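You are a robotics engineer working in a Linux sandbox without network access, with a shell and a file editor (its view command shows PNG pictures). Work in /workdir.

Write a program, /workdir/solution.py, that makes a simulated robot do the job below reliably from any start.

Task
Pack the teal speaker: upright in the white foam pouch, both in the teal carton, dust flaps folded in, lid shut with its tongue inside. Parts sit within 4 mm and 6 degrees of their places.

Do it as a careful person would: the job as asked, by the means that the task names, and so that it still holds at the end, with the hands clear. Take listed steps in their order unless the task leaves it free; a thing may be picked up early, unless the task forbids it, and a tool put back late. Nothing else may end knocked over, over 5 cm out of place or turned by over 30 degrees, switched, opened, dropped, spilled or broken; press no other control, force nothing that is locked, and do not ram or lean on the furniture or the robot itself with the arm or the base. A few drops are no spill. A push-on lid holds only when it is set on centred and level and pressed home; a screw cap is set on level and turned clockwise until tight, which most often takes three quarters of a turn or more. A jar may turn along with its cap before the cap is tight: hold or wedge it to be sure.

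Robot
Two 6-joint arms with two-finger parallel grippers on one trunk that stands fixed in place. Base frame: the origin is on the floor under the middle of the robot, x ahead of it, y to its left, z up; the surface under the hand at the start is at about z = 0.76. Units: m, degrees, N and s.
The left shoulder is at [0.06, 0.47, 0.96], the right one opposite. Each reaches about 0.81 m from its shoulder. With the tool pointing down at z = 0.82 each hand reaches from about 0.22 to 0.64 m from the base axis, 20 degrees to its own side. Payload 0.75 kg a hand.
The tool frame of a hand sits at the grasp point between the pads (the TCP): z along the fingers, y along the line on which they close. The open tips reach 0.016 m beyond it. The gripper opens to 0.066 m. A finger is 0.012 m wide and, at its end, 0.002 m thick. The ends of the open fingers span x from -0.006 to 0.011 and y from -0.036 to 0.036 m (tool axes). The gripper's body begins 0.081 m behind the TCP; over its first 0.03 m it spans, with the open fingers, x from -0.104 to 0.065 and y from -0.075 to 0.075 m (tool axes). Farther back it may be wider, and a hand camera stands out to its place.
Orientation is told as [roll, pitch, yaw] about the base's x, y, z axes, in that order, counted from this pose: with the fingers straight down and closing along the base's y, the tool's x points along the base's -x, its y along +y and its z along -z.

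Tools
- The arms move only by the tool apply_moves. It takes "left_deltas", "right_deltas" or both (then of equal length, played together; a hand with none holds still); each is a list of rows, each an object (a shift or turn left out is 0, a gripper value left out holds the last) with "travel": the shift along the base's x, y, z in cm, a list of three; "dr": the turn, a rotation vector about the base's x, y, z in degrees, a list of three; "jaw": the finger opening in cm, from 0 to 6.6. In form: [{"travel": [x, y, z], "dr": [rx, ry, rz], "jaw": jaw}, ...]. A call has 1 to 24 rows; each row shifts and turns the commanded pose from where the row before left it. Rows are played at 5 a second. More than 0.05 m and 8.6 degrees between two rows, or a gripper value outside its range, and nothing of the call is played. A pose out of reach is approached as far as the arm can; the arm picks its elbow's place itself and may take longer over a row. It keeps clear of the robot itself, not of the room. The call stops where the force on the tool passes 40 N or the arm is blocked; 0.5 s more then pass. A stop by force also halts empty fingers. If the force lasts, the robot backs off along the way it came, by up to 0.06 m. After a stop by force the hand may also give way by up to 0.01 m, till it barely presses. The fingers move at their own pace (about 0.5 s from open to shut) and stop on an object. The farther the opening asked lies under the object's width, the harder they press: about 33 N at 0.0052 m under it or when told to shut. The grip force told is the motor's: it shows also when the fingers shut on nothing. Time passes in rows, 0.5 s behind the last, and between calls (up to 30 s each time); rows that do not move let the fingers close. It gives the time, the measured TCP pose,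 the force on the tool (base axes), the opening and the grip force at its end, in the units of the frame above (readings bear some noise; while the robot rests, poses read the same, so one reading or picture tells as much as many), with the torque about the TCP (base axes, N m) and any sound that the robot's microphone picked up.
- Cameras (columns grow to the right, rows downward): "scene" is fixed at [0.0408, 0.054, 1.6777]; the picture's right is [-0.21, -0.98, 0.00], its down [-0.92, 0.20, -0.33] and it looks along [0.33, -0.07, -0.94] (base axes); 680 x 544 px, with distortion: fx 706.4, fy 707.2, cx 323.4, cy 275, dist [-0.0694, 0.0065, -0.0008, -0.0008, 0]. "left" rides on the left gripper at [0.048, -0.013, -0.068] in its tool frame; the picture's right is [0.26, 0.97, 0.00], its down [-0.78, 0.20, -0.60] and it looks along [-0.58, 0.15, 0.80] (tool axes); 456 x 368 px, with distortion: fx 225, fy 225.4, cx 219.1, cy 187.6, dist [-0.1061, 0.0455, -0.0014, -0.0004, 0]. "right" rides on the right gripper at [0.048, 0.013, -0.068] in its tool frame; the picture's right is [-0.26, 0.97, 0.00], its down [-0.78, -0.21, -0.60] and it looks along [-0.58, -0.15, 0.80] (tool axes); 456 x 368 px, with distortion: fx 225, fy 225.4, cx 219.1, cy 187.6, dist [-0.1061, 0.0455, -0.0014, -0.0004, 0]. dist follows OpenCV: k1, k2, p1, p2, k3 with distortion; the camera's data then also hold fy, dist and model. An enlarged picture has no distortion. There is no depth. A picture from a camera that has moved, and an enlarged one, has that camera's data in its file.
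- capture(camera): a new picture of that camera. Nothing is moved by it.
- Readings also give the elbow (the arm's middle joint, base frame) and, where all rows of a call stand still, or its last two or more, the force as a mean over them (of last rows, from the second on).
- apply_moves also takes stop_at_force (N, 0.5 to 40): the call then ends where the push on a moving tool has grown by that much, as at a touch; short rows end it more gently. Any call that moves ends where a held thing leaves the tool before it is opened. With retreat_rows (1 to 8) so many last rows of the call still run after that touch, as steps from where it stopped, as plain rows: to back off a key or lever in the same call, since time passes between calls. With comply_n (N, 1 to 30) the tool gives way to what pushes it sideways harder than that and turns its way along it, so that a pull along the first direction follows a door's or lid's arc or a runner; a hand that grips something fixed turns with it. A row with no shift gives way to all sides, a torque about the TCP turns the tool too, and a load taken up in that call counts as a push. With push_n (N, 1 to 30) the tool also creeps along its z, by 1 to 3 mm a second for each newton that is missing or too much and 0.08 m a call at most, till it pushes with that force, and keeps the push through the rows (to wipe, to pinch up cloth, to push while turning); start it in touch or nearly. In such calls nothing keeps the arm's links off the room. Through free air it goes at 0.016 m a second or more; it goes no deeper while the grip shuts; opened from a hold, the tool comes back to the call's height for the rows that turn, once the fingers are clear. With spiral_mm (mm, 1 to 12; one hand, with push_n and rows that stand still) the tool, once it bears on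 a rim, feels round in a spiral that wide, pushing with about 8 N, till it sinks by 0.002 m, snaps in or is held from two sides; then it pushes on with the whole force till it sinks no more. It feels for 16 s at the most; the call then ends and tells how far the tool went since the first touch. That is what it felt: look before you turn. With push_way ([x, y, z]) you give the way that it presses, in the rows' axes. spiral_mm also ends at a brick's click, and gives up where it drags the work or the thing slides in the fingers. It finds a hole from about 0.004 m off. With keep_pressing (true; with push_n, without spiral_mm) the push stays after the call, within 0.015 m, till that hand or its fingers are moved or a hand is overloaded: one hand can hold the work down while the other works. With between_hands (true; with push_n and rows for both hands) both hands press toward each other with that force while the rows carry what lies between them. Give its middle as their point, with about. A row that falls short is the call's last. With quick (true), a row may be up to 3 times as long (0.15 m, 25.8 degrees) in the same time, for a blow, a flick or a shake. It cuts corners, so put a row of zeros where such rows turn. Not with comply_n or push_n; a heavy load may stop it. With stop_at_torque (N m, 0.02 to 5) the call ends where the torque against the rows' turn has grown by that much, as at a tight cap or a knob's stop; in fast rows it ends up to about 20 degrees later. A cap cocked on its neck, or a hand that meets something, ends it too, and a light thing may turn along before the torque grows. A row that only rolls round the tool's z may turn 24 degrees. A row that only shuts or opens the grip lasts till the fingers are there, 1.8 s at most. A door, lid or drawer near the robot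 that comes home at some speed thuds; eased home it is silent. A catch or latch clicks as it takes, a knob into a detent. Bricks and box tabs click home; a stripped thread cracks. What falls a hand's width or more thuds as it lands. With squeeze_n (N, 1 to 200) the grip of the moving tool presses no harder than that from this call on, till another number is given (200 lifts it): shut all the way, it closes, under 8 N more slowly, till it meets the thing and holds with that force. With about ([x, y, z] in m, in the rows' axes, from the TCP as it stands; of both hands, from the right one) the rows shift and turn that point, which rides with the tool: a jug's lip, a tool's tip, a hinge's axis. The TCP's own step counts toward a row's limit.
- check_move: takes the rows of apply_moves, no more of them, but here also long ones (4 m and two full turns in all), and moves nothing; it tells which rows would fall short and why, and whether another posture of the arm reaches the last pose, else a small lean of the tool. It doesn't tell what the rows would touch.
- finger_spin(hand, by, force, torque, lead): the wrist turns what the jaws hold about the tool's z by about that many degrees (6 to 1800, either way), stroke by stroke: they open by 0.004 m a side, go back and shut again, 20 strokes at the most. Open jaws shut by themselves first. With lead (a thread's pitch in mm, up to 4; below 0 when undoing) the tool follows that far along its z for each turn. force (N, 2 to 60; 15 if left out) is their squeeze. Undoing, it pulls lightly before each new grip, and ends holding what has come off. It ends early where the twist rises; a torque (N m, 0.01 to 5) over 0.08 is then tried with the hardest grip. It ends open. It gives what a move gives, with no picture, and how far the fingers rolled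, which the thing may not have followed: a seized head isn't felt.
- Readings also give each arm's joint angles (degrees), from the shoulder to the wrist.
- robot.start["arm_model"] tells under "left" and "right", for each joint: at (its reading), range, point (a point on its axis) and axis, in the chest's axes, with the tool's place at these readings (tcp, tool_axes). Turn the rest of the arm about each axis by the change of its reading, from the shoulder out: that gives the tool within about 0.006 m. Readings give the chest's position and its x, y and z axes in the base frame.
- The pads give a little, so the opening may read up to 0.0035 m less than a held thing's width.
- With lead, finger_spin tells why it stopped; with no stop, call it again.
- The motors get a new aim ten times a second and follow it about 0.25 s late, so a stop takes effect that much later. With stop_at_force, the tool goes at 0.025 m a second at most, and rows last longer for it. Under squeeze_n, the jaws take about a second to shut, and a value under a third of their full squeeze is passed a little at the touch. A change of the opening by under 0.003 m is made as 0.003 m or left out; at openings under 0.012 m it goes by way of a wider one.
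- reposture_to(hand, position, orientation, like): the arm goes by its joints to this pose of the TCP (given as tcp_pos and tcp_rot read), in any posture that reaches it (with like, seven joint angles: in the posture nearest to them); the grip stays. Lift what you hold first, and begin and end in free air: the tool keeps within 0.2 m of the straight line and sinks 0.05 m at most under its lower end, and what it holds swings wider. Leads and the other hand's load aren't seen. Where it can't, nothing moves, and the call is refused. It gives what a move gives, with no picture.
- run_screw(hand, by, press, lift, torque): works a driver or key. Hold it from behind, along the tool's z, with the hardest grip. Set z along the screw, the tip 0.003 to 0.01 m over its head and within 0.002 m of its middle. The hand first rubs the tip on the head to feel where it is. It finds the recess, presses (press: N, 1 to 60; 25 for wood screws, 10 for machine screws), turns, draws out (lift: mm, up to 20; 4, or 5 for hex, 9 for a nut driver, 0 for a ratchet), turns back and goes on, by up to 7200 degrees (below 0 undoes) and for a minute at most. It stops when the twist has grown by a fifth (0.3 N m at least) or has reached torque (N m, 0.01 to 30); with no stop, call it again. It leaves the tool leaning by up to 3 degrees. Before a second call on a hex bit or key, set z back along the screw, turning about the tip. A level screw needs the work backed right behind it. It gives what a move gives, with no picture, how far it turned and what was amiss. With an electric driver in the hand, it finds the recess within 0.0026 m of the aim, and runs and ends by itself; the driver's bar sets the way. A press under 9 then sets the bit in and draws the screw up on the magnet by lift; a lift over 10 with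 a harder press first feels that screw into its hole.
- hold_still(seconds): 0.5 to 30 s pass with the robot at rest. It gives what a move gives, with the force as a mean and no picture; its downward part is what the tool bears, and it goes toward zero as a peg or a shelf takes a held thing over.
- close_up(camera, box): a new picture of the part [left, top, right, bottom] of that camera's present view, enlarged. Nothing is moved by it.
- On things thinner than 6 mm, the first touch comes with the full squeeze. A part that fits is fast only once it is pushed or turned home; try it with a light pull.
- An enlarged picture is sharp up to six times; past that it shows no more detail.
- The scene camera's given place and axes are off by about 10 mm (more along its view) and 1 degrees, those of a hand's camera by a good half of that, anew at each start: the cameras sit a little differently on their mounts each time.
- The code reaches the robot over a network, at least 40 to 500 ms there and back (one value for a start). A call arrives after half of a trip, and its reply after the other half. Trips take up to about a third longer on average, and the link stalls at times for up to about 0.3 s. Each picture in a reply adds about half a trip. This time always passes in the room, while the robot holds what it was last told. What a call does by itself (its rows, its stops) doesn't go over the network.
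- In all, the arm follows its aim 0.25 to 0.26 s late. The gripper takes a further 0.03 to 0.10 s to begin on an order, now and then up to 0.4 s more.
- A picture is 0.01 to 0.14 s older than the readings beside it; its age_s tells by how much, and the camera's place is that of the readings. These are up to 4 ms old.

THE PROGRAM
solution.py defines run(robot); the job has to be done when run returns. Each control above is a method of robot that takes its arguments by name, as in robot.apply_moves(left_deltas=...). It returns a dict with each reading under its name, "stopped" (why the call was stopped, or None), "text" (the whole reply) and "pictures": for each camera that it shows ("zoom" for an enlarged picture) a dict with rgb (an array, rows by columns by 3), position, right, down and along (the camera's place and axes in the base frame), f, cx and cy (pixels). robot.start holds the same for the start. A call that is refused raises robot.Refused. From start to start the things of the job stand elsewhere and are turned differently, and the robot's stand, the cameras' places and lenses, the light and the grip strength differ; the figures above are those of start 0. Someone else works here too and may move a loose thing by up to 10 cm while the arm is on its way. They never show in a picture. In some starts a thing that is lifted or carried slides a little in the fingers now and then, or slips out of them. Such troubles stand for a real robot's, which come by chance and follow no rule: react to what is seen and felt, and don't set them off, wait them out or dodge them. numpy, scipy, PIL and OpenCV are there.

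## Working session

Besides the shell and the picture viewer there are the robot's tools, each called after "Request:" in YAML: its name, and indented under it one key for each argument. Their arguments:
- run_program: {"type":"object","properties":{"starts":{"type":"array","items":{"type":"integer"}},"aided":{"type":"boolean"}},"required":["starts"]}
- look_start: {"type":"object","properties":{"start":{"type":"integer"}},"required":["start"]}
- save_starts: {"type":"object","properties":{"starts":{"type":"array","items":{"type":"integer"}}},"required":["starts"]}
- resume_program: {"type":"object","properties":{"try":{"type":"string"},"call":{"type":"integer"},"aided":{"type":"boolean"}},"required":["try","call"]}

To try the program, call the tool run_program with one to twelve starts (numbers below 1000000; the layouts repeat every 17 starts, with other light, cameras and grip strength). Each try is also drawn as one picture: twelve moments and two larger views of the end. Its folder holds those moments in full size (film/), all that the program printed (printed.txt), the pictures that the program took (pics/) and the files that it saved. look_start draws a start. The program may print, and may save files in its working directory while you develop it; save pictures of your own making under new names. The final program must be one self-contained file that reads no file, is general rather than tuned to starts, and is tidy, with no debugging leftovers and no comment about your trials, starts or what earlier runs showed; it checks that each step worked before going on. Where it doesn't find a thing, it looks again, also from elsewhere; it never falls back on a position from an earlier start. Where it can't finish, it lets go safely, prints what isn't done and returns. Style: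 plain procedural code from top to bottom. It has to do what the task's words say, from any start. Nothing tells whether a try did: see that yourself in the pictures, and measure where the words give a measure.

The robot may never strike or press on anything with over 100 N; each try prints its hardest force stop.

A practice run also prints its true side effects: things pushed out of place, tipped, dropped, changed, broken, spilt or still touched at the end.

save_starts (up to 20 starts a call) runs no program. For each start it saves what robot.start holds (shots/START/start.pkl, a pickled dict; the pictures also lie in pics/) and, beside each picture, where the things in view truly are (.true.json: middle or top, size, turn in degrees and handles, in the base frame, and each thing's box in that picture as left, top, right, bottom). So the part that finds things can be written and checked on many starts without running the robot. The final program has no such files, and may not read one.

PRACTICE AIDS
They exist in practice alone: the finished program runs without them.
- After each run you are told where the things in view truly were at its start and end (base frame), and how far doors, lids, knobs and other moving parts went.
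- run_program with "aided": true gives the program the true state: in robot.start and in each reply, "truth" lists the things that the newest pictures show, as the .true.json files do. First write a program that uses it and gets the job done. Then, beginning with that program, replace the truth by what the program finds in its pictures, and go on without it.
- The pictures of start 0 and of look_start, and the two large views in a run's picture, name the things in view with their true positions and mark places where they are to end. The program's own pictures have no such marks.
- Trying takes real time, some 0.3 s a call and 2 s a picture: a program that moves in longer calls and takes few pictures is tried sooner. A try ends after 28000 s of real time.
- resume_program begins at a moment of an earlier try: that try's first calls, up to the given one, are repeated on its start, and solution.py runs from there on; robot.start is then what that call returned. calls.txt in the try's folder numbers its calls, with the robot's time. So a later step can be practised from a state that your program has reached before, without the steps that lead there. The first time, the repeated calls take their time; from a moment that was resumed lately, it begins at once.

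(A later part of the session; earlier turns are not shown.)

Request:
run_program:
  starts: [1000,1001,1002,1003,1004,1005,1006,1007,1008,1009]

```text
start 1000: the program ran to its end; ended at 484 s after 214 calls; force stops 0; side effects: none; picture: runs/061_start1000/film.png
truly, at the start (base frame, m): teal carton middle [0.411, 0.157, 0.819], turned 137.0 degrees; white foam pouch middle [0.357, -0.178, 0.805], turned -40.0 degrees; teal speaker middle [0.408, 0.031, 0.808], turned -144.0 degrees; left teal dust flap middle [0.363, 0.204, 0.889], turned to 132.0 degrees (shut 0.0, open 90.0); tongue of the teal carton middle [0.465, 0.215, 0.926], turned to 100.0 degrees (shut 90.0, open 0.0); teal carton lid middle [0.452, 0.201, 0.899], turned to 140.1 degrees (shut 0.0, open 90.0); right teal dust flap middle [0.461, 0.113, 0.889], turned to 132.0 degrees (shut 0.0, open 90.0); volume knob middle [0.604, 0.083, 0.85], turned to 60.0 degrees (shut 0.0, open 120.0); power key middle [0.607, 0.056, 0.846], slid to -0.0 (shut 0.0, open 0.002); left dust flap middle [0.673, 0.156, 0.894], turned to 90.0 degrees (shut 0.0, open 90.0); right dust flap middle [0.671, 0.268, 0.894], turned to 90.0 degrees (shut 0.0, open 90.0); volume knob middle [0.615, -0.157, 0.85], turned to 60.0 degrees (shut 0.0, open 120.0); portable speaker middle [0.605, 0.059, 0.802], turned -86.0 degrees; power key middle [0.612, -0.064, 0.846], slid to -0.0 (shut 0.0, open 0.002); tuck flap middle [0.703, 0.213, 0.952], turned to 12.0 degrees (shut 90.0, open 0.0); volume knob middle [0.613, -0.037, 0.85], turned to 60.0 degrees (shut 0.0, open 120.0)
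truly, at the end (base frame, m): teal carton middle [0.354, 0.133, 0.819], turned 4.0 degrees; teal speaker middle [0.356, 0.133, 0.816], turned 4.0 degrees; check scale tare button middle [0.324, -0.435, 0.779], slid to -0.0 (shut 0.0, open 0.002); check scale middle [0.41, -0.38, 0.769], turned -90.0 degrees; tongue of the teal carton middle [0.351, 0.166, 0.872], turned to 89.2 degrees (shut 90.0, open 0.0); teal carton lid middle [0.354, 0.132, 0.879], turned to 1.4 degrees (shut 0.0, open 90.0); right teal dust flap middle [0.315, 0.129, 0.877], turned to 0.8 degrees (shut 0.0, open 90.0); left teal dust flap middle [0.392, 0.134, 0.877], turned to 0.8 degrees (shut 0.0, open 90.0); scrap of tape middle [0.633, 0.473, 0.76], turned -48.0 degrees
truly, parts that move: left teal dust flap turns from 0 (shut) to 90 (open) degrees: 132 at the start, -0 to 132 on the way, 0.8 at the end; tongue of the teal carton turns from 90 (shut) to 0 (open) degrees: 100 at the start, 16.5 to 110 on the way, 89.2 at the end; teal carton lid turns from 0 (shut) to 90 (open) degrees: 140.1 at the start, -0 to 143 on the way, 1.4 at the end; right teal dust flap turns from 0 (shut) to 90 (open) degrees: 132 at the start, -0 to 132.1 on the way, 0.8 at the end; volume knob turns from 0 (shut) to 120 (open) degrees: 60 at the start, 60 to 60 on the way, 60 at the end; power key slides from 0 (shut) to 2 (open) mm: -0 at the start, -0 to -0 on the way, -0 at the end; left dust flap turns from 0 (shut) to 90 (open) degrees: 90 at the start, 90 to 90 on the way, 90 at the end; right dust flap turns from 0 (shut) to 90 (open) degrees: 90 at the start, 90 to 90 on the way, 90 at the end
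The pouch was last seen 0.5 mm from its place.
The speaker was last seen 1.9 mm from its place.
The speaker is packed and the carton is shut.

start 1001: the program ran to its end; ended at 707 s after 281 calls; force stops 0; side effects: none; picture: runs/061_start1001/film.png
truly, at the start (base frame, m): teal carton middle [0.471, 0.104, 0.819], turned -85.0 degrees; white foam pouch middle [0.407, -0.079, 0.805], turned 153.0 degrees; teal speaker middle [0.516, -0.052, 0.808], turned 100.0 degrees; tongue of the teal carton middle [0.392, 0.098, 0.926], turned to 100.0 degrees (shut 90.0, open 0.0); teal carton lid middle [0.412, 0.1, 0.899], turned to 140.1 degrees (shut 0.0, open 90.0); right teal dust flap middle [0.464, 0.171, 0.889], turned to 132.0 degrees (shut 0.0, open 90.0); left teal dust flap middle [0.475, 0.037, 0.889], turned to 132.0 degrees (shut 0.0, open 90.0); volume knob middle [0.604, 0.083, 0.85], turned to 60.0 degrees (shut 0.0, open 120.0); power key middle [0.607, 0.056, 0.846], slid to -0.0 (shut 0.0, open 0.002); left dust flap middle [0.673, 0.156, 0.894], turned to 90.0 degrees (shut 0.0, open 90.0); right dust flap middle [0.671, 0.268, 0.894], turned to 90.0 degrees (shut 0.0, open 90.0); portable speaker middle [0.605, 0.059, 0.802], turned -86.0 degrees; tuck flap middle [0.703, 0.213, 0.952], turned to 12.0 degrees (shut 90.0, open 0.0); carton lid middle [0.705, 0.213, 0.911], turned to 90.0 degrees (shut 0.0, open 90.0); carrying strap middle [0.608, 0.014, 0.809], turned to -0.0 degrees (shut 0.0, open 180.0); speaker carton middle [0.671, 0.212, 0.819], turned 91.0 degrees
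truly, at the end (base frame, m): teal carton middle [0.347, 0.14, 0.819], turned 5.0 degrees; white foam pouch middle [0.346, 0.14, 0.809], turned 5.0 degrees; teal speaker middle [0.344, 0.141, 0.816], turned -175.0 degrees; check scale tare button middle [0.324, -0.435, 0.779], slid to -0.0 (shut 0.0, open 0.002); check scale middle [0.41, -0.38, 0.769], turned -90.0 degrees; tongue of the teal carton middle [0.344, 0.172, 0.876], turned to 91.5 degrees (shut 90.0, open 0.0); teal carton lid middle [0.347, 0.139, 0.881], turned to 4.4 degrees (shut 0.0, open 90.0); right teal dust flap middle [0.309, 0.135, 0.877], turned to 1.3 degrees (shut 0.0, open 90.0); left teal dust flap middle [0.386, 0.142, 0.877], turned to 1.3 degrees (shut 0.0, open 90.0)
truly, parts that move: tongue of the teal carton turns from 90 (shut) to 0 (open) degrees: 100 at the start, 0.4 to 110 on the way, 91.5 at the end; teal carton lid turns from 0 (shut) to 90 (open) degrees: 140.1 at the start, -0 to 143.7 on the way, 4.4 at the end; right teal dust flap turns from 0 (shut) to 90 (open) degrees: 132 at the start, -0 to 132.1 on the way, 1.3 at the end; left teal dust flap turns from 0 (shut) to 90 (open) degrees: 132 at the start, -0 to 132 on the way, 1.3 at the end; volume knob turns from 0 (shut) to 120 (open) degrees: 60 at the start, 60 to 60 on the way, 60 at the end; power key slides from 0 (shut) to 2 (open) mm: -0 at the start, -0 to -0 on the way, -0 at the end; left dust flap turns from 0 (shut) to 90 (open) degrees: 90 at the start, 90 to 90 on the way, 90 at the end; right dust flap turns from 0 (shut) to 90 (open) degrees: 90 at the start, 90 to 90 on the way, 90 at the end
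The pouch was last seen 0.8 mm from its place.
The speaker was last seen 2.1 mm from its place.
The speaker is packed and the carton is shut.

start 1002: the program ran to its end; ended at 480 s after 261 calls; force stops 1, the hardest at 40 N; side effects: none; picture: runs/061_start1002/film.png
truly, at the start (base frame, m): teal carton middle [0.432, 0.155, 0.819], turned 1.0 degrees; white foam pouch middle [0.397, 0.02, 0.805], turned -67.0 degrees; teal speaker middle [0.314, -0.168, 0.808], turned -16.0 degrees; right teal dust flap middle [0.364, 0.152, 0.889], turned to 132.0 degrees (shut 0.0, open 90.0); tongue of the teal carton middle [0.433, 0.076, 0.926], turned to 100.0 degrees (shut 90.0, open 0.0); teal carton lid middle [0.433, 0.096, 0.899], turned to 140.1 degrees (shut 0.0, open 90.0); power key middle [0.562, -0.114, 0.846], slid to -0.0 (shut 0.0, open 0.002); volume knob middle [0.563, -0.087, 0.85], turned to 60.0 degrees (shut 0.0, open 120.0); volume knob middle [0.565, -0.207, 0.85], turned to 60.0 degrees (shut 0.0, open 120.0); carrying strap middle [0.555, -0.156, 0.809], turned to -0.0 degrees (shut 0.0, open 180.0); power key middle [0.567, -0.234, 0.846], slid to -0.0 (shut 0.0, open 0.002); left teal dust flap middle [0.499, 0.155, 0.889], turned to 132.0 degrees (shut 0.0, open 90.0); portable speaker middle [0.56, -0.111, 0.802], turned -96.0 degrees; power key middle [0.557, 0.006, 0.846], slid to -0.0 (shut 0.0, open 0.002); carrying strap middle [0.558, -0.036, 0.809], turned to -0.0 degrees (shut 0.0, open 180.0); portable speaker middle [0.565, -0.231, 0.802], turned -87.0 degrees
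truly, at the end (base frame, m): teal carton middle [0.363, 0.138, 0.819], turned 6.0 degrees; white foam pouch middle [0.365, 0.138, 0.809], turned 6.0 degrees; teal speaker middle [0.365, 0.139, 0.816], turned -174.0 degrees; check scale tare button middle [0.274, -0.485, 0.779], slid to -0.0 (shut 0.0, open 0.002); check scale middle [0.36, -0.43, 0.769], turned -90.0 degrees; tongue of the teal carton middle [0.36, 0.171, 0.87], turned to 87.8 degrees (shut 90.0, open 0.0); scrap of tape middle [0.583, 0.423, 0.76], turned -48.0 degrees; teal carton lid middle [0.364, 0.137, 0.878], turned to 0.0 degrees (shut 0.0, open 90.0); right teal dust flap middle [0.325, 0.132, 0.877], turned to 0.6 degrees (shut 0.0, open 90.0); left teal dust flap middle [0.402, 0.14, 0.877], turned to 0.6 degrees (shut 0.0, open 90.0); carrying strap middle [0.567, -0.276, 0.809], turned to -0.0 degrees (shut 0.0, open 180.0); power key middle [0.567, -0.234, 0.846], slid to -0.0 (shut 0.0, open 0.002)
truly, parts that move: right teal dust flap turns from 0 (shut) to 90 (open) degrees: 132 at the start, -0 to 132.2 on the way, 0.6 at the end; tongue of the teal carton turns from 90 (shut) to 0 (open) degrees: 100 at the start, 15.5 to 107.2 on the way, 87.8 at the end; teal carton lid turns from 0 (shut) to 90 (open) degrees: 140.1 at the start, -0 to 146.1 on the way, 0 at the end; power key slides from 0 (shut) to 2 (open) mm: -0 at the start, -0 to -0 on the way, -0 at the end; volume knob turns from 0 (shut) to 120 (open) degrees: 60 at the start, 60 to 60 on the way, 60 at the end; volume knob turns from 0 (shut) to 120 (open) degrees: 60 at the start, 60 to 60 on the way, 60 at the end; carrying strap turns from 0 (shut) to 180 (open) degrees: -0 at the start, -0 to -0 on the way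, -0 at the end; left teal dust flap turns from 0 (shut) to 90 (open) degrees: 132 at the start, -0 to 132.2 on the way, 0.6 at the end
Going on from a new look: the right arm was stopped: stopped in row 14 (right hand): the force on the tool passed its limit at 40 N (the readings are from after the stop); the commanded pose is now the measured one
Going on from a new look: the right arm was stopped: stopped in row 11 (right hand): the held thing left the tool; the commanded pose is now the measured one
The pouch was last seen 1.4 mm from its place.
The speaker was last seen 0.4 mm from its place.
The speaker is packed and the carton is shut.

start 1003: the program ran to its end; ended at 473 s after 214 calls; force stops 0; side effects: none; picture: runs/061_start1003/film.png
truly, at the start (base frame, m): teal carton middle [0.386, 0.155, 0.819], turned -56.0 degrees; white foam pouch middle [0.435, -0.034, 0.805], turned 177.0 degrees; teal speaker middle [0.297, -0.122, 0.808], turned 43.0 degrees; tongue of the teal carton middle [0.32, 0.111, 0.926], turned to 100.0 degrees (shut 90.0, open 0.0); right teal dust flap middle [0.347, 0.21, 0.889], turned to 132.0 degrees (shut 0.0, open 90.0); teal carton lid middle [0.337, 0.122, 0.899], turned to 140.1 degrees (shut 0.0, open 90.0); left teal dust flap middle [0.422, 0.098, 0.889], turned to 132.0 degrees (shut 0.0, open 90.0); power key middle [0.562, -0.064, 0.846], slid to -0.0 (shut 0.0, open 0.002); volume knob middle [0.563, -0.037, 0.85], turned to 60.0 degrees (shut 0.0, open 120.0); volume knob middle [0.565, -0.157, 0.85], turned to 60.0 degrees (shut 0.0, open 120.0); power key middle [0.567, -0.184, 0.846], slid to -0.0 (shut 0.0, open 0.002); carrying strap middle [0.555, -0.106, 0.809],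 turned to -0.0 degrees (shut 0.0, open 180.0); volume knob middle [0.554, 0.083, 0.85], turned to 60.0 degrees (shut 0.0, open 120.0); tuck flap middle [0.653, 0.213, 0.952], turned to 12.0 degrees (shut 90.0, open 0.0); left dust flap middle [0.623, 0.156, 0.894], turned to 90.0 degrees (shut 0.0, open 90.0); right dust flap middle [0.621, 0.268, 0.894], turned to 90.0 degrees (shut 0.0, open 90.0)
truly, at the end (base frame, m): teal carton middle [0.346, 0.142, 0.819], turned 5.0 degrees; white foam pouch middle [0.347, 0.142, 0.809], turned 5.0 degrees; check scale tare button middle [0.274, -0.435, 0.779], slid to -0.0 (shut 0.0, open 0.002); check scale middle [0.36, -0.38, 0.769], turned -90.0 degrees; tongue of the teal carton middle [0.343, 0.174, 0.871], turned to 88.4 degrees (shut 90.0, open 0.0); teal carton lid middle [0.346, 0.14, 0.879], turned to 0.6 degrees (shut 0.0, open 90.0); right teal dust flap middle [0.307, 0.137, 0.877], turned to 0.7 degrees (shut 0.0, open 90.0); left teal dust flap middle [0.384, 0.143, 0.877], turned to 0.7 degrees (shut 0.0, open 90.0); right dust flap middle [0.621, 0.268, 0.894], turned to 90.0 degrees (shut 0.0, open 90.0)
truly, parts that move: tongue of the teal carton turns from 90 (shut) to 0 (open) degrees: 100 at the start, 16.9 to 110 on the way, 88.4 at the end; right teal dust flap turns from 0 (shut) to 90 (open) degrees: 132 at the start, -0 to 132.2 on the way, 0.7 at the end; teal carton lid turns from 0 (shut) to 90 (open) degrees: 140.1 at the start, -0 to 145.2 on the way, 0.6 at the end; left teal dust flap turns from 0 (shut) to 90 (open) degrees: 132 at the start, -0 to 132 on the way, 0.7 at the end; power key slides from 0 (shut) to 2 (open) mm: -0 at the start, -0 to -0 on the way, -0 at the end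; volume knob turns from 0 (shut) to 120 (open) degrees: 60 at the start, 60 to 60 on the way, 60 at the end; volume knob turns from 0 (shut) to 120 (open) degrees: 60 at the start, 60 to 60 on the way, 60 at the end; carrying strap turns from 0 (shut) to 180 (open) degrees: -0 at the start, -0 to -0 on the way, -0 at the end
The pouch was last seen 1.1 mm from its place.
The speaker was last seen 1.5 mm from its place.
The speaker is packed and the carton is shut.

start 1004: the program ran to its end; ended at 403 s after 205 calls; force stops 0; side effects: none; picture: runs/061_start1004/film.png
truly, at the start (base frame, m): teal carton middle [0.46, 0.149, 0.819], turned -169.0 degrees; white foam pouch middle [0.416, -0.03, 0.805], turned 156.0 degrees; teal speaker middle [0.42, -0.175, 0.808], turned -88.0 degrees; tongue of the teal carton middle [0.444, 0.227, 0.926], turned to 100.0 degrees (shut 90.0, open 0.0); left teal dust flap middle [0.394, 0.138, 0.889], turned to 132.0 degrees (shut 0.0, open 90.0); teal carton lid middle [0.448, 0.208, 0.899], turned to 140.1 degrees (shut 0.0, open 90.0); right teal dust flap middle [0.525, 0.165, 0.889], turned to 132.0 degrees (shut 0.0, open 90.0); volume knob middle [0.654, 0.033, 0.85], turned to 60.0 degrees (shut 0.0, open 120.0); power key middle [0.657, 0.006, 0.846], slid to -0.0 (shut 0.0, open 0.002); right dust flap middle [0.721, 0.218, 0.894], turned to 90.0 degrees (shut 0.0, open 90.0); left dust flap middle [0.723, 0.106, 0.894], turned to 90.0 degrees (shut 0.0, open 90.0)
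truly, at the end (base frame, m): teal carton middle [0.403, 0.139, 0.819], turned 5.0 degrees; white foam pouch middle [0.404, 0.14, 0.809], turned 5.0 degrees; teal speaker middle [0.403, 0.139, 0.816], turned -175.0 degrees; check scale tare button middle [0.374, -0.485, 0.779], slid to -0.0 (shut 0.0, open 0.002); check scale middle [0.46, -0.43, 0.769], turned -90.0 degrees; tongue of the teal carton middle [0.4, 0.171, 0.87], turned to 87.8 degrees (shut 90.0, open 0.0); right teal dust flap middle [0.365, 0.134, 0.877], turned to 0.6 degrees (shut 0.0, open 90.0); teal carton lid middle [0.403, 0.137, 0.878], turned to 0.0 degrees (shut 0.0, open 90.0); left teal dust flap middle [0.442, 0.141, 0.877], turned to 0.6 degrees (shut 0.0, open 90.0)
truly, parts that move: tongue of the teal carton turns from 90 (shut) to 0 (open) degrees: 100 at the start, 16.7 to 100 on the way, 87.8 at the end; left teal dust flap turns from 0 (shut) to 90 (open) degrees: 132 at the start, -0 to 132.1 on the way, 0.6 at the end; teal carton lid turns from 0 (shut) to 90 (open) degrees: 140.1 at the start, -0 to 145.6 on the way, 0 at the end; right teal dust flap turns from 0 (shut) to 90 (open) degrees: 132 at the start, -0 to 132.1 on the way, 0.6 at the end; volume knob turns from 0 (shut) to 120 (open) degrees: 60 at the start, 60 to 60 on the way, 60 at the end; power key slides from 0 (shut) to 2 (open) mm: -0 at the start, -0 to -0 on the way, -0 at the end; right dust flap turns from 0 (shut) to 90 (open) degrees: 90 at the start, 90 to 90 on the way, 90 at the end; left dust flap turns from 0 (shut) to 90 (open) degrees: 90 at the start, 90 to 90 on the way, 90 at the end
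The pouch was last seen 0.4 mm from its place.
The speaker was last seen 0.8 mm from its place.
The speaker is packed and the carton is shut.

start 1005: the program ran to its end; ended at 538 s after 245 calls; force stops 0; side effects: none; picture: runs/061_start1005/film.png
truly, at the start (base frame, m): teal carton middle [0.35, -0.005, 0.819], turned 48.0 degrees; white foam pouch middle [0.447, -0.164, 0.805], turned 30.0 degrees; teal speaker middle [0.473, 0.044, 0.808], turned -103.0 degrees; left teal dust flap middle [0.396, 0.044, 0.889], turned to 132.0 degrees (shut 0.0, open 90.0); tongue of the teal carton middle [0.408, -0.058, 0.926], turned to 100.0 degrees (shut 90.0, open 0.0); right teal dust flap middle [0.306, -0.056, 0.889], turned to 132.0 degrees (shut 0.0, open 90.0); teal carton lid middle [0.394, -0.044, 0.899], turned to 140.1 degrees (shut 0.0, open 90.0); right dust flap middle [0.621, 0.118, 0.894], turned to 90.0 degrees (shut 0.0, open 90.0); volume knob middle [0.563, -0.187, 0.85], turned to 60.0 degrees (shut 0.0, open 120.0); power key middle [0.562, -0.214, 0.846], slid to -0.0 (shut 0.0, open 0.002); power key middle [0.557, -0.094, 0.846], slid to -0.0 (shut 0.0, open 0.002); tuck flap middle [0.653, 0.062, 0.952], turned to 12.0 degrees (shut 90.0, open 0.0); volume knob middle [0.554, -0.067, 0.85], turned to 60.0 degrees (shut 0.0, open 120.0); left dust flap middle [0.623, 0.006, 0.894], turned to 90.0 degrees (shut 0.0, open 90.0); carton lid middle [0.655, 0.062, 0.911], turned to 90.0 degrees (shut 0.0, open 90.0); carrying strap middle [0.558, -0.136, 0.809], turned to -0.0 degrees (shut 0.0, open 180.0)
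truly, at the end (base frame, m): teal carton middle [0.345, 0.13, 0.819], turned 3.0 degrees; teal speaker middle [0.346, 0.131, 0.816], turned 5.0 degrees; check scale tare button middle [0.274, -0.585, 0.779], slid to -0.0 (shut 0.0, open 0.002); check scale middle [0.36, -0.53, 0.769], turned -90.0 degrees; power key middle [0.567, -0.334, 0.846], slid to -0.0 (shut 0.0, open 0.002); tongue of the teal carton middle [0.343, 0.163, 0.87], turned to 87.8 degrees (shut 90.0, open 0.0); carrying strap middle [0.567, -0.376, 0.809], turned to -0.0 degrees (shut 0.0, open 180.0); volume knob middle [0.565, -0.307, 0.85], turned to 60.0 degrees (shut 0.0, open 120.0); portable speaker middle [0.565, -0.332, 0.802], turned -87.0 degrees; teal carton lid middle [0.345, 0.129, 0.878], turned to 0.0 degrees (shut 0.0, open 90.0); right teal dust flap middle [0.306, 0.126, 0.877], turned to 0.6 degrees (shut 0.0, open 90.0); left teal dust flap middle [0.383, 0.13, 0.877], turned to 0.6 degrees (shut 0.0, open 90.0); scrap of tape middle [0.583, 0.323, 0.76], turned -48.0 degrees; power key middle [0.562, -0.214, 0.846], slid to -0.0 (shut 0.0, open 0.002)
truly, parts that move: left teal dust flap turns from 0 (shut) to 90 (open) degrees: 132 at the start, -0 to 132 on the way, 0.6 at the end; tongue of the teal carton turns from 90 (shut) to 0 (open) degrees: 100 at the start, 15.5 to 104.2 on the way, 87.8 at the end; right teal dust flap turns from 0 (shut) to 90 (open) degrees: 132 at the start, -0 to 132.1 on the way, 0.6 at the end; teal carton lid turns from 0 (shut) to 90 (open) degrees: 140.1 at the start, -0 to 143.8 on the way, 0 at the end; right dust flap turns from 0 (shut) to 90 (open) degrees: 90 at the start, 90 to 90 on the way, 90 at the end; volume knob turns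 from 0 (shut) to 120 (open) degrees: 60 at the start, 60 to 60 on the way, 60 at the end; power key slides from 0 (shut) to 2 (open) mm: -0 at the start, -0 to -0 on the way, -0 at the end; tuck flap turns from 90 (shut) to 0 (open) degrees: 12 at the start, 12 to 12 on the way, 12 at the end
The pouch was last seen 2.7 mm from its place.
The speaker was last seen 1.0 mm from its place.
The speaker is packed and the carton is shut.

start 1006: the program ran to its end; ended at 424 s after 165 calls; force stops 0; side effects: none; picture: runs/061_start1006/film.png
truly, at the start (base frame, m): teal carton middle [0.371, 0.135, 0.819], turned 3.0 degrees; white foam pouch middle [0.44, -0.2, 0.805], turned 123.0 degrees; teal speaker middle [0.32, -0.077, 0.808], turned 30.0 degrees; right teal dust flap middle [0.304, 0.13, 0.889], turned to 132.0 degrees (shut 0.0, open 90.0); tongue of the teal carton middle [0.375, 0.056, 0.926], turned to 100.0 degrees (shut 90.0, open 0.0); teal carton lid middle [0.374, 0.076, 0.899], turned to 140.1 degrees (shut 0.0, open 90.0); left teal dust flap middle [0.438, 0.137, 0.889], turned to 132.0 degrees (shut 0.0, open 90.0); volume knob middle [0.554, 0.033, 0.85], turned to 60.0 degrees (shut 0.0, open 120.0); power key middle [0.557, 0.006, 0.846], slid to -0.0 (shut 0.0, open 0.002); power key middle [0.562, -0.114, 0.846], slid to -0.0 (shut 0.0, open 0.002); volume knob middle [0.563, -0.087, 0.85], turned to 60.0 degrees (shut 0.0, open 120.0); left dust flap middle [0.623, 0.106, 0.894], turned to 90.0 degrees (shut 0.0, open 90.0); volume knob middle [0.565, -0.207, 0.85], turned to 60.0 degrees (shut 0.0, open 120.0); right dust flap middle [0.621, 0.218, 0.894], turned to 90.0 degrees (shut 0.0, open 90.0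); portable speaker middle [0.555, 0.009, 0.802], turned -86.0 degrees; power key middle [0.567, -0.234, 0.846], slid to -0.0 (shut 0.0, open 0.002)
truly, at the end (base frame, m): teal carton middle [0.371, 0.135, 0.819], turned 3.0 degrees; white foam pouch middle [0.44, -0.2, 0.805], turned 123.0 degrees; teal speaker middle [0.274, -0.003, 0.786], turned 26.0 degrees; check scale tare button middle [0.274, -0.485, 0.779], slid to -0.0 (shut 0.0, open 0.002); check scale middle [0.36, -0.43, 0.769], turned -90.0 degrees; right teal dust flap middle [0.304, 0.13, 0.889], turned to 132.0 degrees (shut 0.0, open 90.0); scrap of tape middle [0.583, 0.423, 0.76], turned -48.0 degrees; left teal dust flap middle [0.438, 0.137, 0.889], turned to 132.0 degrees (shut 0.0, open 90.0); carrying strap middle [0.567, -0.276, 0.809], turned to -0.0 degrees (shut 0.0, open 180.0); power key middle [0.567, -0.234, 0.846], slid to -0.0 (shut 0.0, open 0.002); volume knob middle [0.565, -0.207, 0.85], turned to 60.0 degrees (shut 0.0, open 120.0)
truly, parts that move: right teal dust flap turns from 0 (shut) to 90 (open) degrees: 132 at the start, 132 to 132 on the way, 132 at the end; tongue of the teal carton turns from 90 (shut) to 0 (open) degrees: 100 at the start, 100 to 100 on the way, 100 at the end; teal carton lid turns from 0 (shut) to 90 (open) degrees: 140.1 at the start, 140.1 to 140.1 on the way, 140.1 at the end; left teal dust flap turns from 0 (shut) to 90 (open) degrees: 132 at the start, 132 to 132 on the way, 132 at the end; volume knob turns from 0 (shut) to 120 (open) degrees: 60 at the start, 60 to 60 on the way, 60 at the end; power key slides from 0 (shut) to 2 (open) mm: -0 at the start, -0 to -0 on the way, -0 at the end; volume knob turns from 0 (shut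) to 120 (open) degrees: 60 at the start, 60 to 60 on the way, 60 at the end; left dust flap turns from 0 (shut) to 90 (open) degrees: 90 at the start, 90 to 90 on the way, 90 at the end
Going on from a new look: the right arm was stopped: stopped in row 9 (right hand): the held thing left the tool; the commanded pose is now the measured one
Going on from a new look: the speaker is not in sight
Going on from a new look: the speaker is not in sight
Going on from a new look: the speaker is not in sight
Going on from a new look: the speaker is not in sight
Going on from a new look: the speaker is not in sight
Going on from a new look: the speaker is not in sight
Going on from a new look: the speaker is not in sight
Not done: the speaker is not in the pouch, the pouch is not in the carton, the carton is not shut

start 1007: the program ran to its end; ended at 406 s after 211 calls; force stops 0; side effects: none; picture: runs/061_start1007/film.png
truly, at the start (base frame, m): teal carton middle [0.448, 0.146, 0.819], turned 41.0 degrees; white foam pouch middle [0.443, -0.04, 0.805], turned 119.0 degrees; teal speaker middle [0.398, -0.178, 0.808], turned 163.0 degrees; right teal dust flap middle [0.398, 0.1, 0.889], turned to 132.0 degrees (shut 0.0, open 90.0); teal carton lid middle [0.487, 0.102, 0.899], turned to 140.1 degrees (shut 0.0, open 90.0); tongue of the teal carton middle [0.5, 0.087, 0.926], turned to 100.0 degrees (shut 90.0, open 0.0); left teal dust flap middle [0.499, 0.189, 0.889], turned to 132.0 degrees (shut 0.0, open 90.0); volume knob middle [0.654, 0.033, 0.85], turned to 60.0 degrees (shut 0.0, open 120.0); power key middle [0.657, 0.006, 0.846], slid to -0.0 (shut 0.0, open 0.002); volume knob middle [0.663, -0.087, 0.85], turned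 to 60.0 degrees (shut 0.0, open 120.0); power key middle [0.662, -0.114, 0.846], slid to -0.0 (shut 0.0, open 0.002); volume knob middle [0.665, -0.207, 0.85], turned to 60.0 degrees (shut 0.0, open 120.0); portable speaker middle [0.655, 0.008, 0.802], turned -86.0 degrees; carrying strap middle [0.655, -0.156, 0.809], turned to -0.0 degrees (shut 0.0, open 180.0); left dust flap middle [0.723, 0.106, 0.894], turned to 90.0 degrees (shut 0.0, open 90.0); portable speaker middle [0.66, -0.112, 0.802], turned -96.0 degrees
truly, at the end (base frame, m): teal carton middle [0.414, 0.147, 0.819], turned 6.0 degrees; white foam pouch middle [0.414, 0.147, 0.809], turned 6.0 degrees; teal speaker middle [0.415, 0.146, 0.816], turned 6.0 degrees; check scale tare button middle [0.374, -0.485, 0.779], slid to -0.0 (shut 0.0, open 0.002); check scale middle [0.46, -0.43, 0.769], turned -90.0 degrees; tongue of the teal carton middle [0.411, 0.179, 0.87], turned to 87.8 degrees (shut 90.0, open 0.0); right teal dust flap middle [0.376, 0.141, 0.877], turned to 0.6 degrees (shut 0.0, open 90.0); teal carton lid middle [0.414, 0.145, 0.878], turned to 0.0 degrees (shut 0.0, open 90.0); left teal dust flap middle [0.453, 0.149, 0.877], turned to 0.6 degrees (shut 0.0, open 90.0)
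truly, parts that move: right teal dust flap turns from 0 (shut) to 90 (open) degrees: 132 at the start, -0 to 132 on the way, 0.6 at the end; teal carton lid turns from 0 (shut) to 90 (open) degrees: 140.1 at the start, -0 to 143.8 on the way, 0 at the end; tongue of the teal carton turns from 90 (shut) to 0 (open) degrees: 100 at the start, 16.2 to 109.3 on the way, 87.8 at the end; left teal dust flap turns from 0 (shut) to 90 (open) degrees: 132 at the start, -0 to 132 on the way, 0.6 at the end; volume knob turns from 0 (shut) to 120 (open) degrees: 60 at the start, 60 to 60 on the way, 60 at the end; power key slides from 0 (shut) to 2 (open) mm: -0 at the start, -0 to -0 on the way, -0 at the end; volume knob turns from 0 (shut) to 120 (open) degrees: 60 at the start, 60 to 60 on the way, 60 at the end; volume knob turns from 0 (shut) to 120 (open) degrees: 60 at the start, 60 to 60 on the way, 60 at the end
The pouch was last seen 0.9 mm from its place.
The speaker was last seen 1.0 mm from its place.
The speaker is packed and the carton is shut.

start 1008: the program ran to its end; ended at 419 s after 196 calls; force stops 0; side effects: none; picture: runs/061_start1008/film.png
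truly, at the start (base frame, m): teal carton middle [0.398, 0.143, 0.819], turned 32.0 degrees; white foam pouch middle [0.481, -0.149, 0.805], turned -92.0 degrees; teal speaker middle [0.348, -0.042, 0.808], turned 95.0 degrees; right teal dust flap middle [0.342, 0.106, 0.889], turned to 132.0 degrees (shut 0.0, open 90.0); tongue of the teal carton middle [0.44, 0.076, 0.926], turned to 100.0 degrees (shut 90.0, open 0.0); teal carton lid middle [0.429, 0.092, 0.899], turned to 140.1 degrees (shut 0.0, open 90.0); left teal dust flap middle [0.456, 0.177, 0.889], turned to 132.0 degrees (shut 0.0, open 90.0); volume knob middle [0.615, -0.157, 0.85], turned to 60.0 degrees (shut 0.0, open 120.0); power key middle [0.617, -0.184, 0.846], slid to -0.0 (shut 0.0, open 0.002); power key middle [0.612, -0.064, 0.846], slid to -0.0 (shut 0.0, open 0.002); volume knob middle [0.613, -0.037, 0.85], turned to 60.0 degrees (shut 0.0, open 120.0); carrying strap middle [0.605, -0.106, 0.809], turned to -0.0 degrees (shut 0.0, open 180.0); check scale middle [0.41, -0.38, 0.769], turned -90.0 degrees; portable speaker middle [0.615, -0.182, 0.802], turned -87.0 degrees; portable speaker middle [0.61, -0.062, 0.802], turned -96.0 degrees; check scale tare button middle [0.324, -0.435, 0.779], slid to -0.0 (shut 0.0, open 0.002)
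truly, at the end (base frame, m): teal carton middle [0.358, 0.139, 0.819], turned 5.0 degrees; white foam pouch middle [0.36, 0.139, 0.809], turned -176.0 degrees; teal speaker middle [0.361, 0.139, 0.816], turned -175.0 degrees; check scale tare button middle [0.324, -0.435, 0.779], slid to -0.0 (shut 0.0, open 0.002); check scale middle [0.41, -0.38, 0.769], turned -90.0 degrees; tongue of the teal carton middle [0.356, 0.171, 0.871], turned to 88.2 degrees (shut 90.0, open 0.0); teal carton lid middle [0.358, 0.138, 0.878], turned to 0.4 degrees (shut 0.0, open 90.0); right teal dust flap middle [0.32, 0.134, 0.877], turned to 0.7 degrees (shut 0.0, open 90.0); left teal dust flap middle [0.397, 0.14, 0.877], turned to 0.7 degrees (shut 0.0, open 90.0); scrap of tape middle [0.633, 0.473, 0.76], turned -48.0 degrees
truly, parts that move: right teal dust flap turns from 0 (shut) to 90 (open) degrees: 132 at the start, -0 to 132.1 on the way, 0.7 at the end; tongue of the teal carton turns from 90 (shut) to 0 (open) degrees: 100 at the start, 15.2 to 110 on the way, 88.2 at the end; teal carton lid turns from 0 (shut) to 90 (open) degrees: 140.1 at the start, -0 to 145.5 on the way, 0.4 at the end; left teal dust flap turns from 0 (shut) to 90 (open) degrees: 132 at the start, -0 to 132 on the way, 0.7 at the end; volume knob turns from 0 (shut) to 120 (open) degrees: 60 at the start, 60 to 60 on the way, 60 at the end; power key slides from 0 (shut) to 2 (open) mm: -0 at the start, -0 to -0 on the way, -0 at the end; volume knob turns from 0 (shut) to 120 (open) degrees: 60 at the start, 60 to 60 on the way, 60 at the end; carrying strap turns from 0 (shut) to 180 (open) degrees: -0 at the start, -0 to -0 on the way, -0 at the end
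The pouch was last seen 1.1 mm from its place.
The speaker was last seen 1.3 mm from its place.
The speaker is packed and the carton is shut.

start 1009: the program ran to its end; ended at 419 s after 217 calls; force stops 0; side effects: none; picture: runs/061_start1009/film.png
truly, at the start (base frame, m): teal carton middle [0.413, 0.133, 0.819], turned 36.0 degrees; white foam pouch middle [0.498, -0.176, 0.805], turned 42.0 degrees; teal speaker middle [0.349, -0.092, 0.808], turned -30.0 degrees; right teal dust flap middle [0.359, 0.092, 0.889], turned to 132.0 degrees (shut 0.0, open 90.0); tongue of the teal carton middle [0.459, 0.069, 0.926], turned to 100.0 degrees (shut 90.0, open 0.0); teal carton lid middle [0.448, 0.085, 0.899], turned to 140.1 degrees (shut 0.0, open 90.0); left teal dust flap middle [0.468, 0.171, 0.889], turned to 132.0 degrees (shut 0.0, open 90.0); volume knob middle [0.613, -0.137, 0.85], turned to 60.0 degrees (shut 0.0, open 120.0); power key middle [0.612, -0.164, 0.846], slid to -0.0 (shut 0.0, open 0.002); volume knob middle [0.615, -0.257, 0.85], turned to 60.0 degrees (shut 0.0, open 120.0); power key middle [0.607, -0.044, 0.846], slid to -0.0 (shut 0.0, open 0.002); carrying strap middle [0.605, -0.206, 0.809], turned to -0.0 degrees (shut 0.0, open 180.0); volume knob middle [0.604, -0.017, 0.85], turned to 60.0 degrees (shut 0.0, open 120.0); portable speaker middle [0.61, -0.161, 0.802], turned -96.0 degrees; carrying strap middle [0.608, -0.086, 0.809], turned to -0.0 degrees (shut 0.0, open 180.0); power key middle [0.617, -0.284, 0.846], slid to -0.0 (shut 0.0, open 0.002)
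truly, at the end (base frame, m): teal carton middle [0.361, 0.135, 0.819], turned 6.0 degrees; white foam pouch middle [0.36, 0.137, 0.809], turned 5.0 degrees; teal speaker middle [0.362, 0.136, 0.816], turned 5.0 degrees; check scale tare button middle [0.324, -0.535, 0.779], slid to -0.0 (shut 0.0, open 0.002); check scale middle [0.41, -0.48, 0.769], turned -90.0 degrees; tongue of the teal carton middle [0.358, 0.168, 0.871], turned to 88.5 degrees (shut 90.0, open 0.0); teal carton lid middle [0.361, 0.134, 0.879], turned to 0.7 degrees (shut 0.0, open 90.0); right teal dust flap middle [0.323, 0.13, 0.877], turned to 0.7 degrees (shut 0.0, open 90.0); left teal dust flap middle [0.399, 0.138, 0.877], turned to 0.7 degrees (shut 0.0, open 90.0); power key middle [0.617, -0.284, 0.846], slid to -0.0 (shut 0.0, open 0.002); volume knob middle [0.615, -0.257, 0.85], turned to 60.0 degrees (shut 0.0, open 120.0)
truly, parts that move: right teal dust flap turns from 0 (shut) to 90 (open) degrees: 132 at the start, -0 to 132 on the way, 0.7 at the end; tongue of the teal carton turns from 90 (shut) to 0 (open) degrees: 100 at the start, 16.8 to 109.7 on the way, 88.5 at the end; teal carton lid turns from 0 (shut) to 90 (open) degrees: 140.1 at the start, -0 to 143.4 on the way, 0.7 at the end; left teal dust flap turns from 0 (shut) to 90 (open) degrees: 132 at the start, -0 to 132 on the way, 0.7 at the end; volume knob turns from 0 (shut) to 120 (open) degrees: 60 at the start, 60 to 60 on the way, 60 at the end; power key slides from 0 (shut) to 2 (open) mm: -0 at the start, -0 to -0 on the way, -0 at the end; volume knob turns from 0 (shut) to 120 (open) degrees: 60 at the start, 60 to 60 on the way, 60 at the end; carrying strap turns from 0 (shut) to 180 (open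) degrees: -0 at the start, -0 to -0 on the way, -0 at the end
The pouch was last seen 0.9 mm from its place.
The speaker was last seen 2.0 mm from its place.
The speaker is packed and the carton is shut.
```

```bash
cd /workdir && ls runs/061_start1006 runs/061_start1006/film && head -c 6000 runs/061_start1006/calls.txt
```

```text
runs/061_start1006:
calls.txt
film
film.png
pics
printed.txt
solution.py

runs/061_start1006/film:
00_0s.png
01_34s.png
02_52s.png
03_77s.png
04_108s.png
05_127s.png
06_173s.png
07_203s.png
08_256s.png
09_309s.png
10_363s.png
11_424s.png
1 0.8 s apply_moves
2 3.8 s apply_moves
3 4.7 s apply_moves
4 7.5 s apply_moves
5 7.8 s capture
6 25.5 s close_up
7 28.6 s apply_moves
8 28.9 s close_up
9 29.5 s close_up
10 34.1 s apply_moves
11 34.3 s close_up
12 35.0 s close_up
13 38.7 s apply_moves
14 38.9 s close_up
15 39.6 s close_up
16 44.6 s apply_moves
17 44.8 s close_up
18 48.1 s apply_moves
19 48.3 s close_up
20 52.1 s apply_moves
21 52.2 s close_up
22 56.0 s apply_moves
23 56.2 s close_up
24 58.3 s apply_moves
25 58.5 s close_up
26 60.2 s apply_moves
27 61.5 s apply_moves
28 63.0 s apply_moves
29 64.1 s apply_moves
30 65.4 s apply_moves
31 66.9 s apply_moves
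32 70.0 s apply_moves
33 70.9 s apply_moves
34 71.8 s apply_moves
35 73.1 s apply_moves
36 76.8 s apply_moves
37 78.9 s apply_moves
38 79.1 s capture
39 95.1 s apply_moves
40 95.3 s close_up
41 98.7 s apply_moves
42 101.5 s apply_moves
43 101.7 s capture
44 104.8 s apply_moves
45 108.1 s apply_moves
46 108.3 s capture
47 111.8 s apply_moves
48 114.5 s apply_moves
49 114.7 s capture
50 117.7 s apply_moves
51 121.1 s apply_moves
52 121.3 s capture
53 124.9 s apply_moves
54 125.8 s apply_moves
55 126.7 s apply_moves
56 126.9 s capture
57 142.2 s apply_moves
58 142.4 s close_up
59 146.4 s apply_moves
60 149.2 s apply_moves
61 149.4 s capture
62 152.2 s apply_moves
63 155.5 s apply_moves
64 155.7 s capture
65 159.2 s apply_moves
66 162.0 s apply_moves
67 162.2 s capture
68 165.3 s apply_moves
69 168.6 s apply_moves
70 168.8 s capture
71 172.6 s apply_moves
72 173.5 s apply_moves
73 174.4 s apply_moves
74 174.6 s capture
75 192.7 s apply_moves
76 192.8 s close_up
77 197.0 s apply_moves
78 199.7 s apply_moves
79 199.9 s capture
80 202.9 s apply_moves
81 206.2 s apply_moves
82 206.4 s capture
83 210.0 s apply_moves
84 212.7 s apply_moves
85 212.9 s capture
86 215.9 s apply_moves
87 219.2 s apply_moves
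88 219.4 s capture
89 223.1 s apply_moves
90 224.0 s apply_moves
91 225.1 s apply_moves
92 225.3 s capture
93 242.2 s apply_moves
94 242.4 s close_up
95 246.4 s apply_moves
96 249.1 s apply_moves
97 249.5 s capture
98 252.3 s apply_moves
99 255.6 s apply_moves
100 255.8 s capture
101 259.4 s apply_moves
102 262.1 s apply_moves
103 262.3 s capture
104 265.4 s apply_moves
105 268.9 s apply_moves
106 269.1 s capture
107 272.8 s apply_moves
108 273.7 s apply_moves
109 274.6 s apply_moves
110 274.8 s capture
111 292.2 s apply_moves
112 292.4 s close_up
113 296.4 s apply_moves
114 299.1 s apply_moves
115 299.3 s capture
116 302.1 s apply_moves
117 305.5 s apply_moves
118 305.7 s capture
119 309.2 s apply_moves
120 311.9 s apply_moves
121 312.1 s capture
122 315.1 s apply_moves
123 318.4 s apply_moves
124 318.6 s capture
125 322.3 s apply_moves
126 323.2 s apply_moves
127 324.1 s apply_moves
128 324.3 s capture
129 340.2 s apply_moves
130 340.4 s close_up
131 344.5 s apply_moves
132 347.3 s apply_moves
133 347.5 s capture
134 350.4 s apply_moves
135 353.7 s apply_moves
136 353.9 s capture
137 357.4 s apply_moves
138 360.1 s apply_moves
139 360.3 s capture
140 363.4 s apply_moves
141 366.7 s apply_moves
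142 366.9 s capture
143 370.6 s apply_moves
144 371.5 s apply_moves
145 372.4 s apply_moves
146 372.6 s capture
147 389.2 s apply_moves
148 389.4 s close_up
149 393.6 s apply_moves
150 396.4 s apply_moves
151 396.7 s capture
152 399.7 s apply_moves
153 403.0 s apply_moves
154 403.2 s capture
155 406.8 s apply_moves
156 409.5 s apply_moves
157 409.7 s capture
158 412.8 s apply_moves
159 416.1 s apply_moves
160 416.2 s capture
161 420.0 s apply_moves
162 420.9 s apply_moves
163 421.8 s apply_moves
164 422.7 s apply_moves
165 423.6 s apply_moves
```

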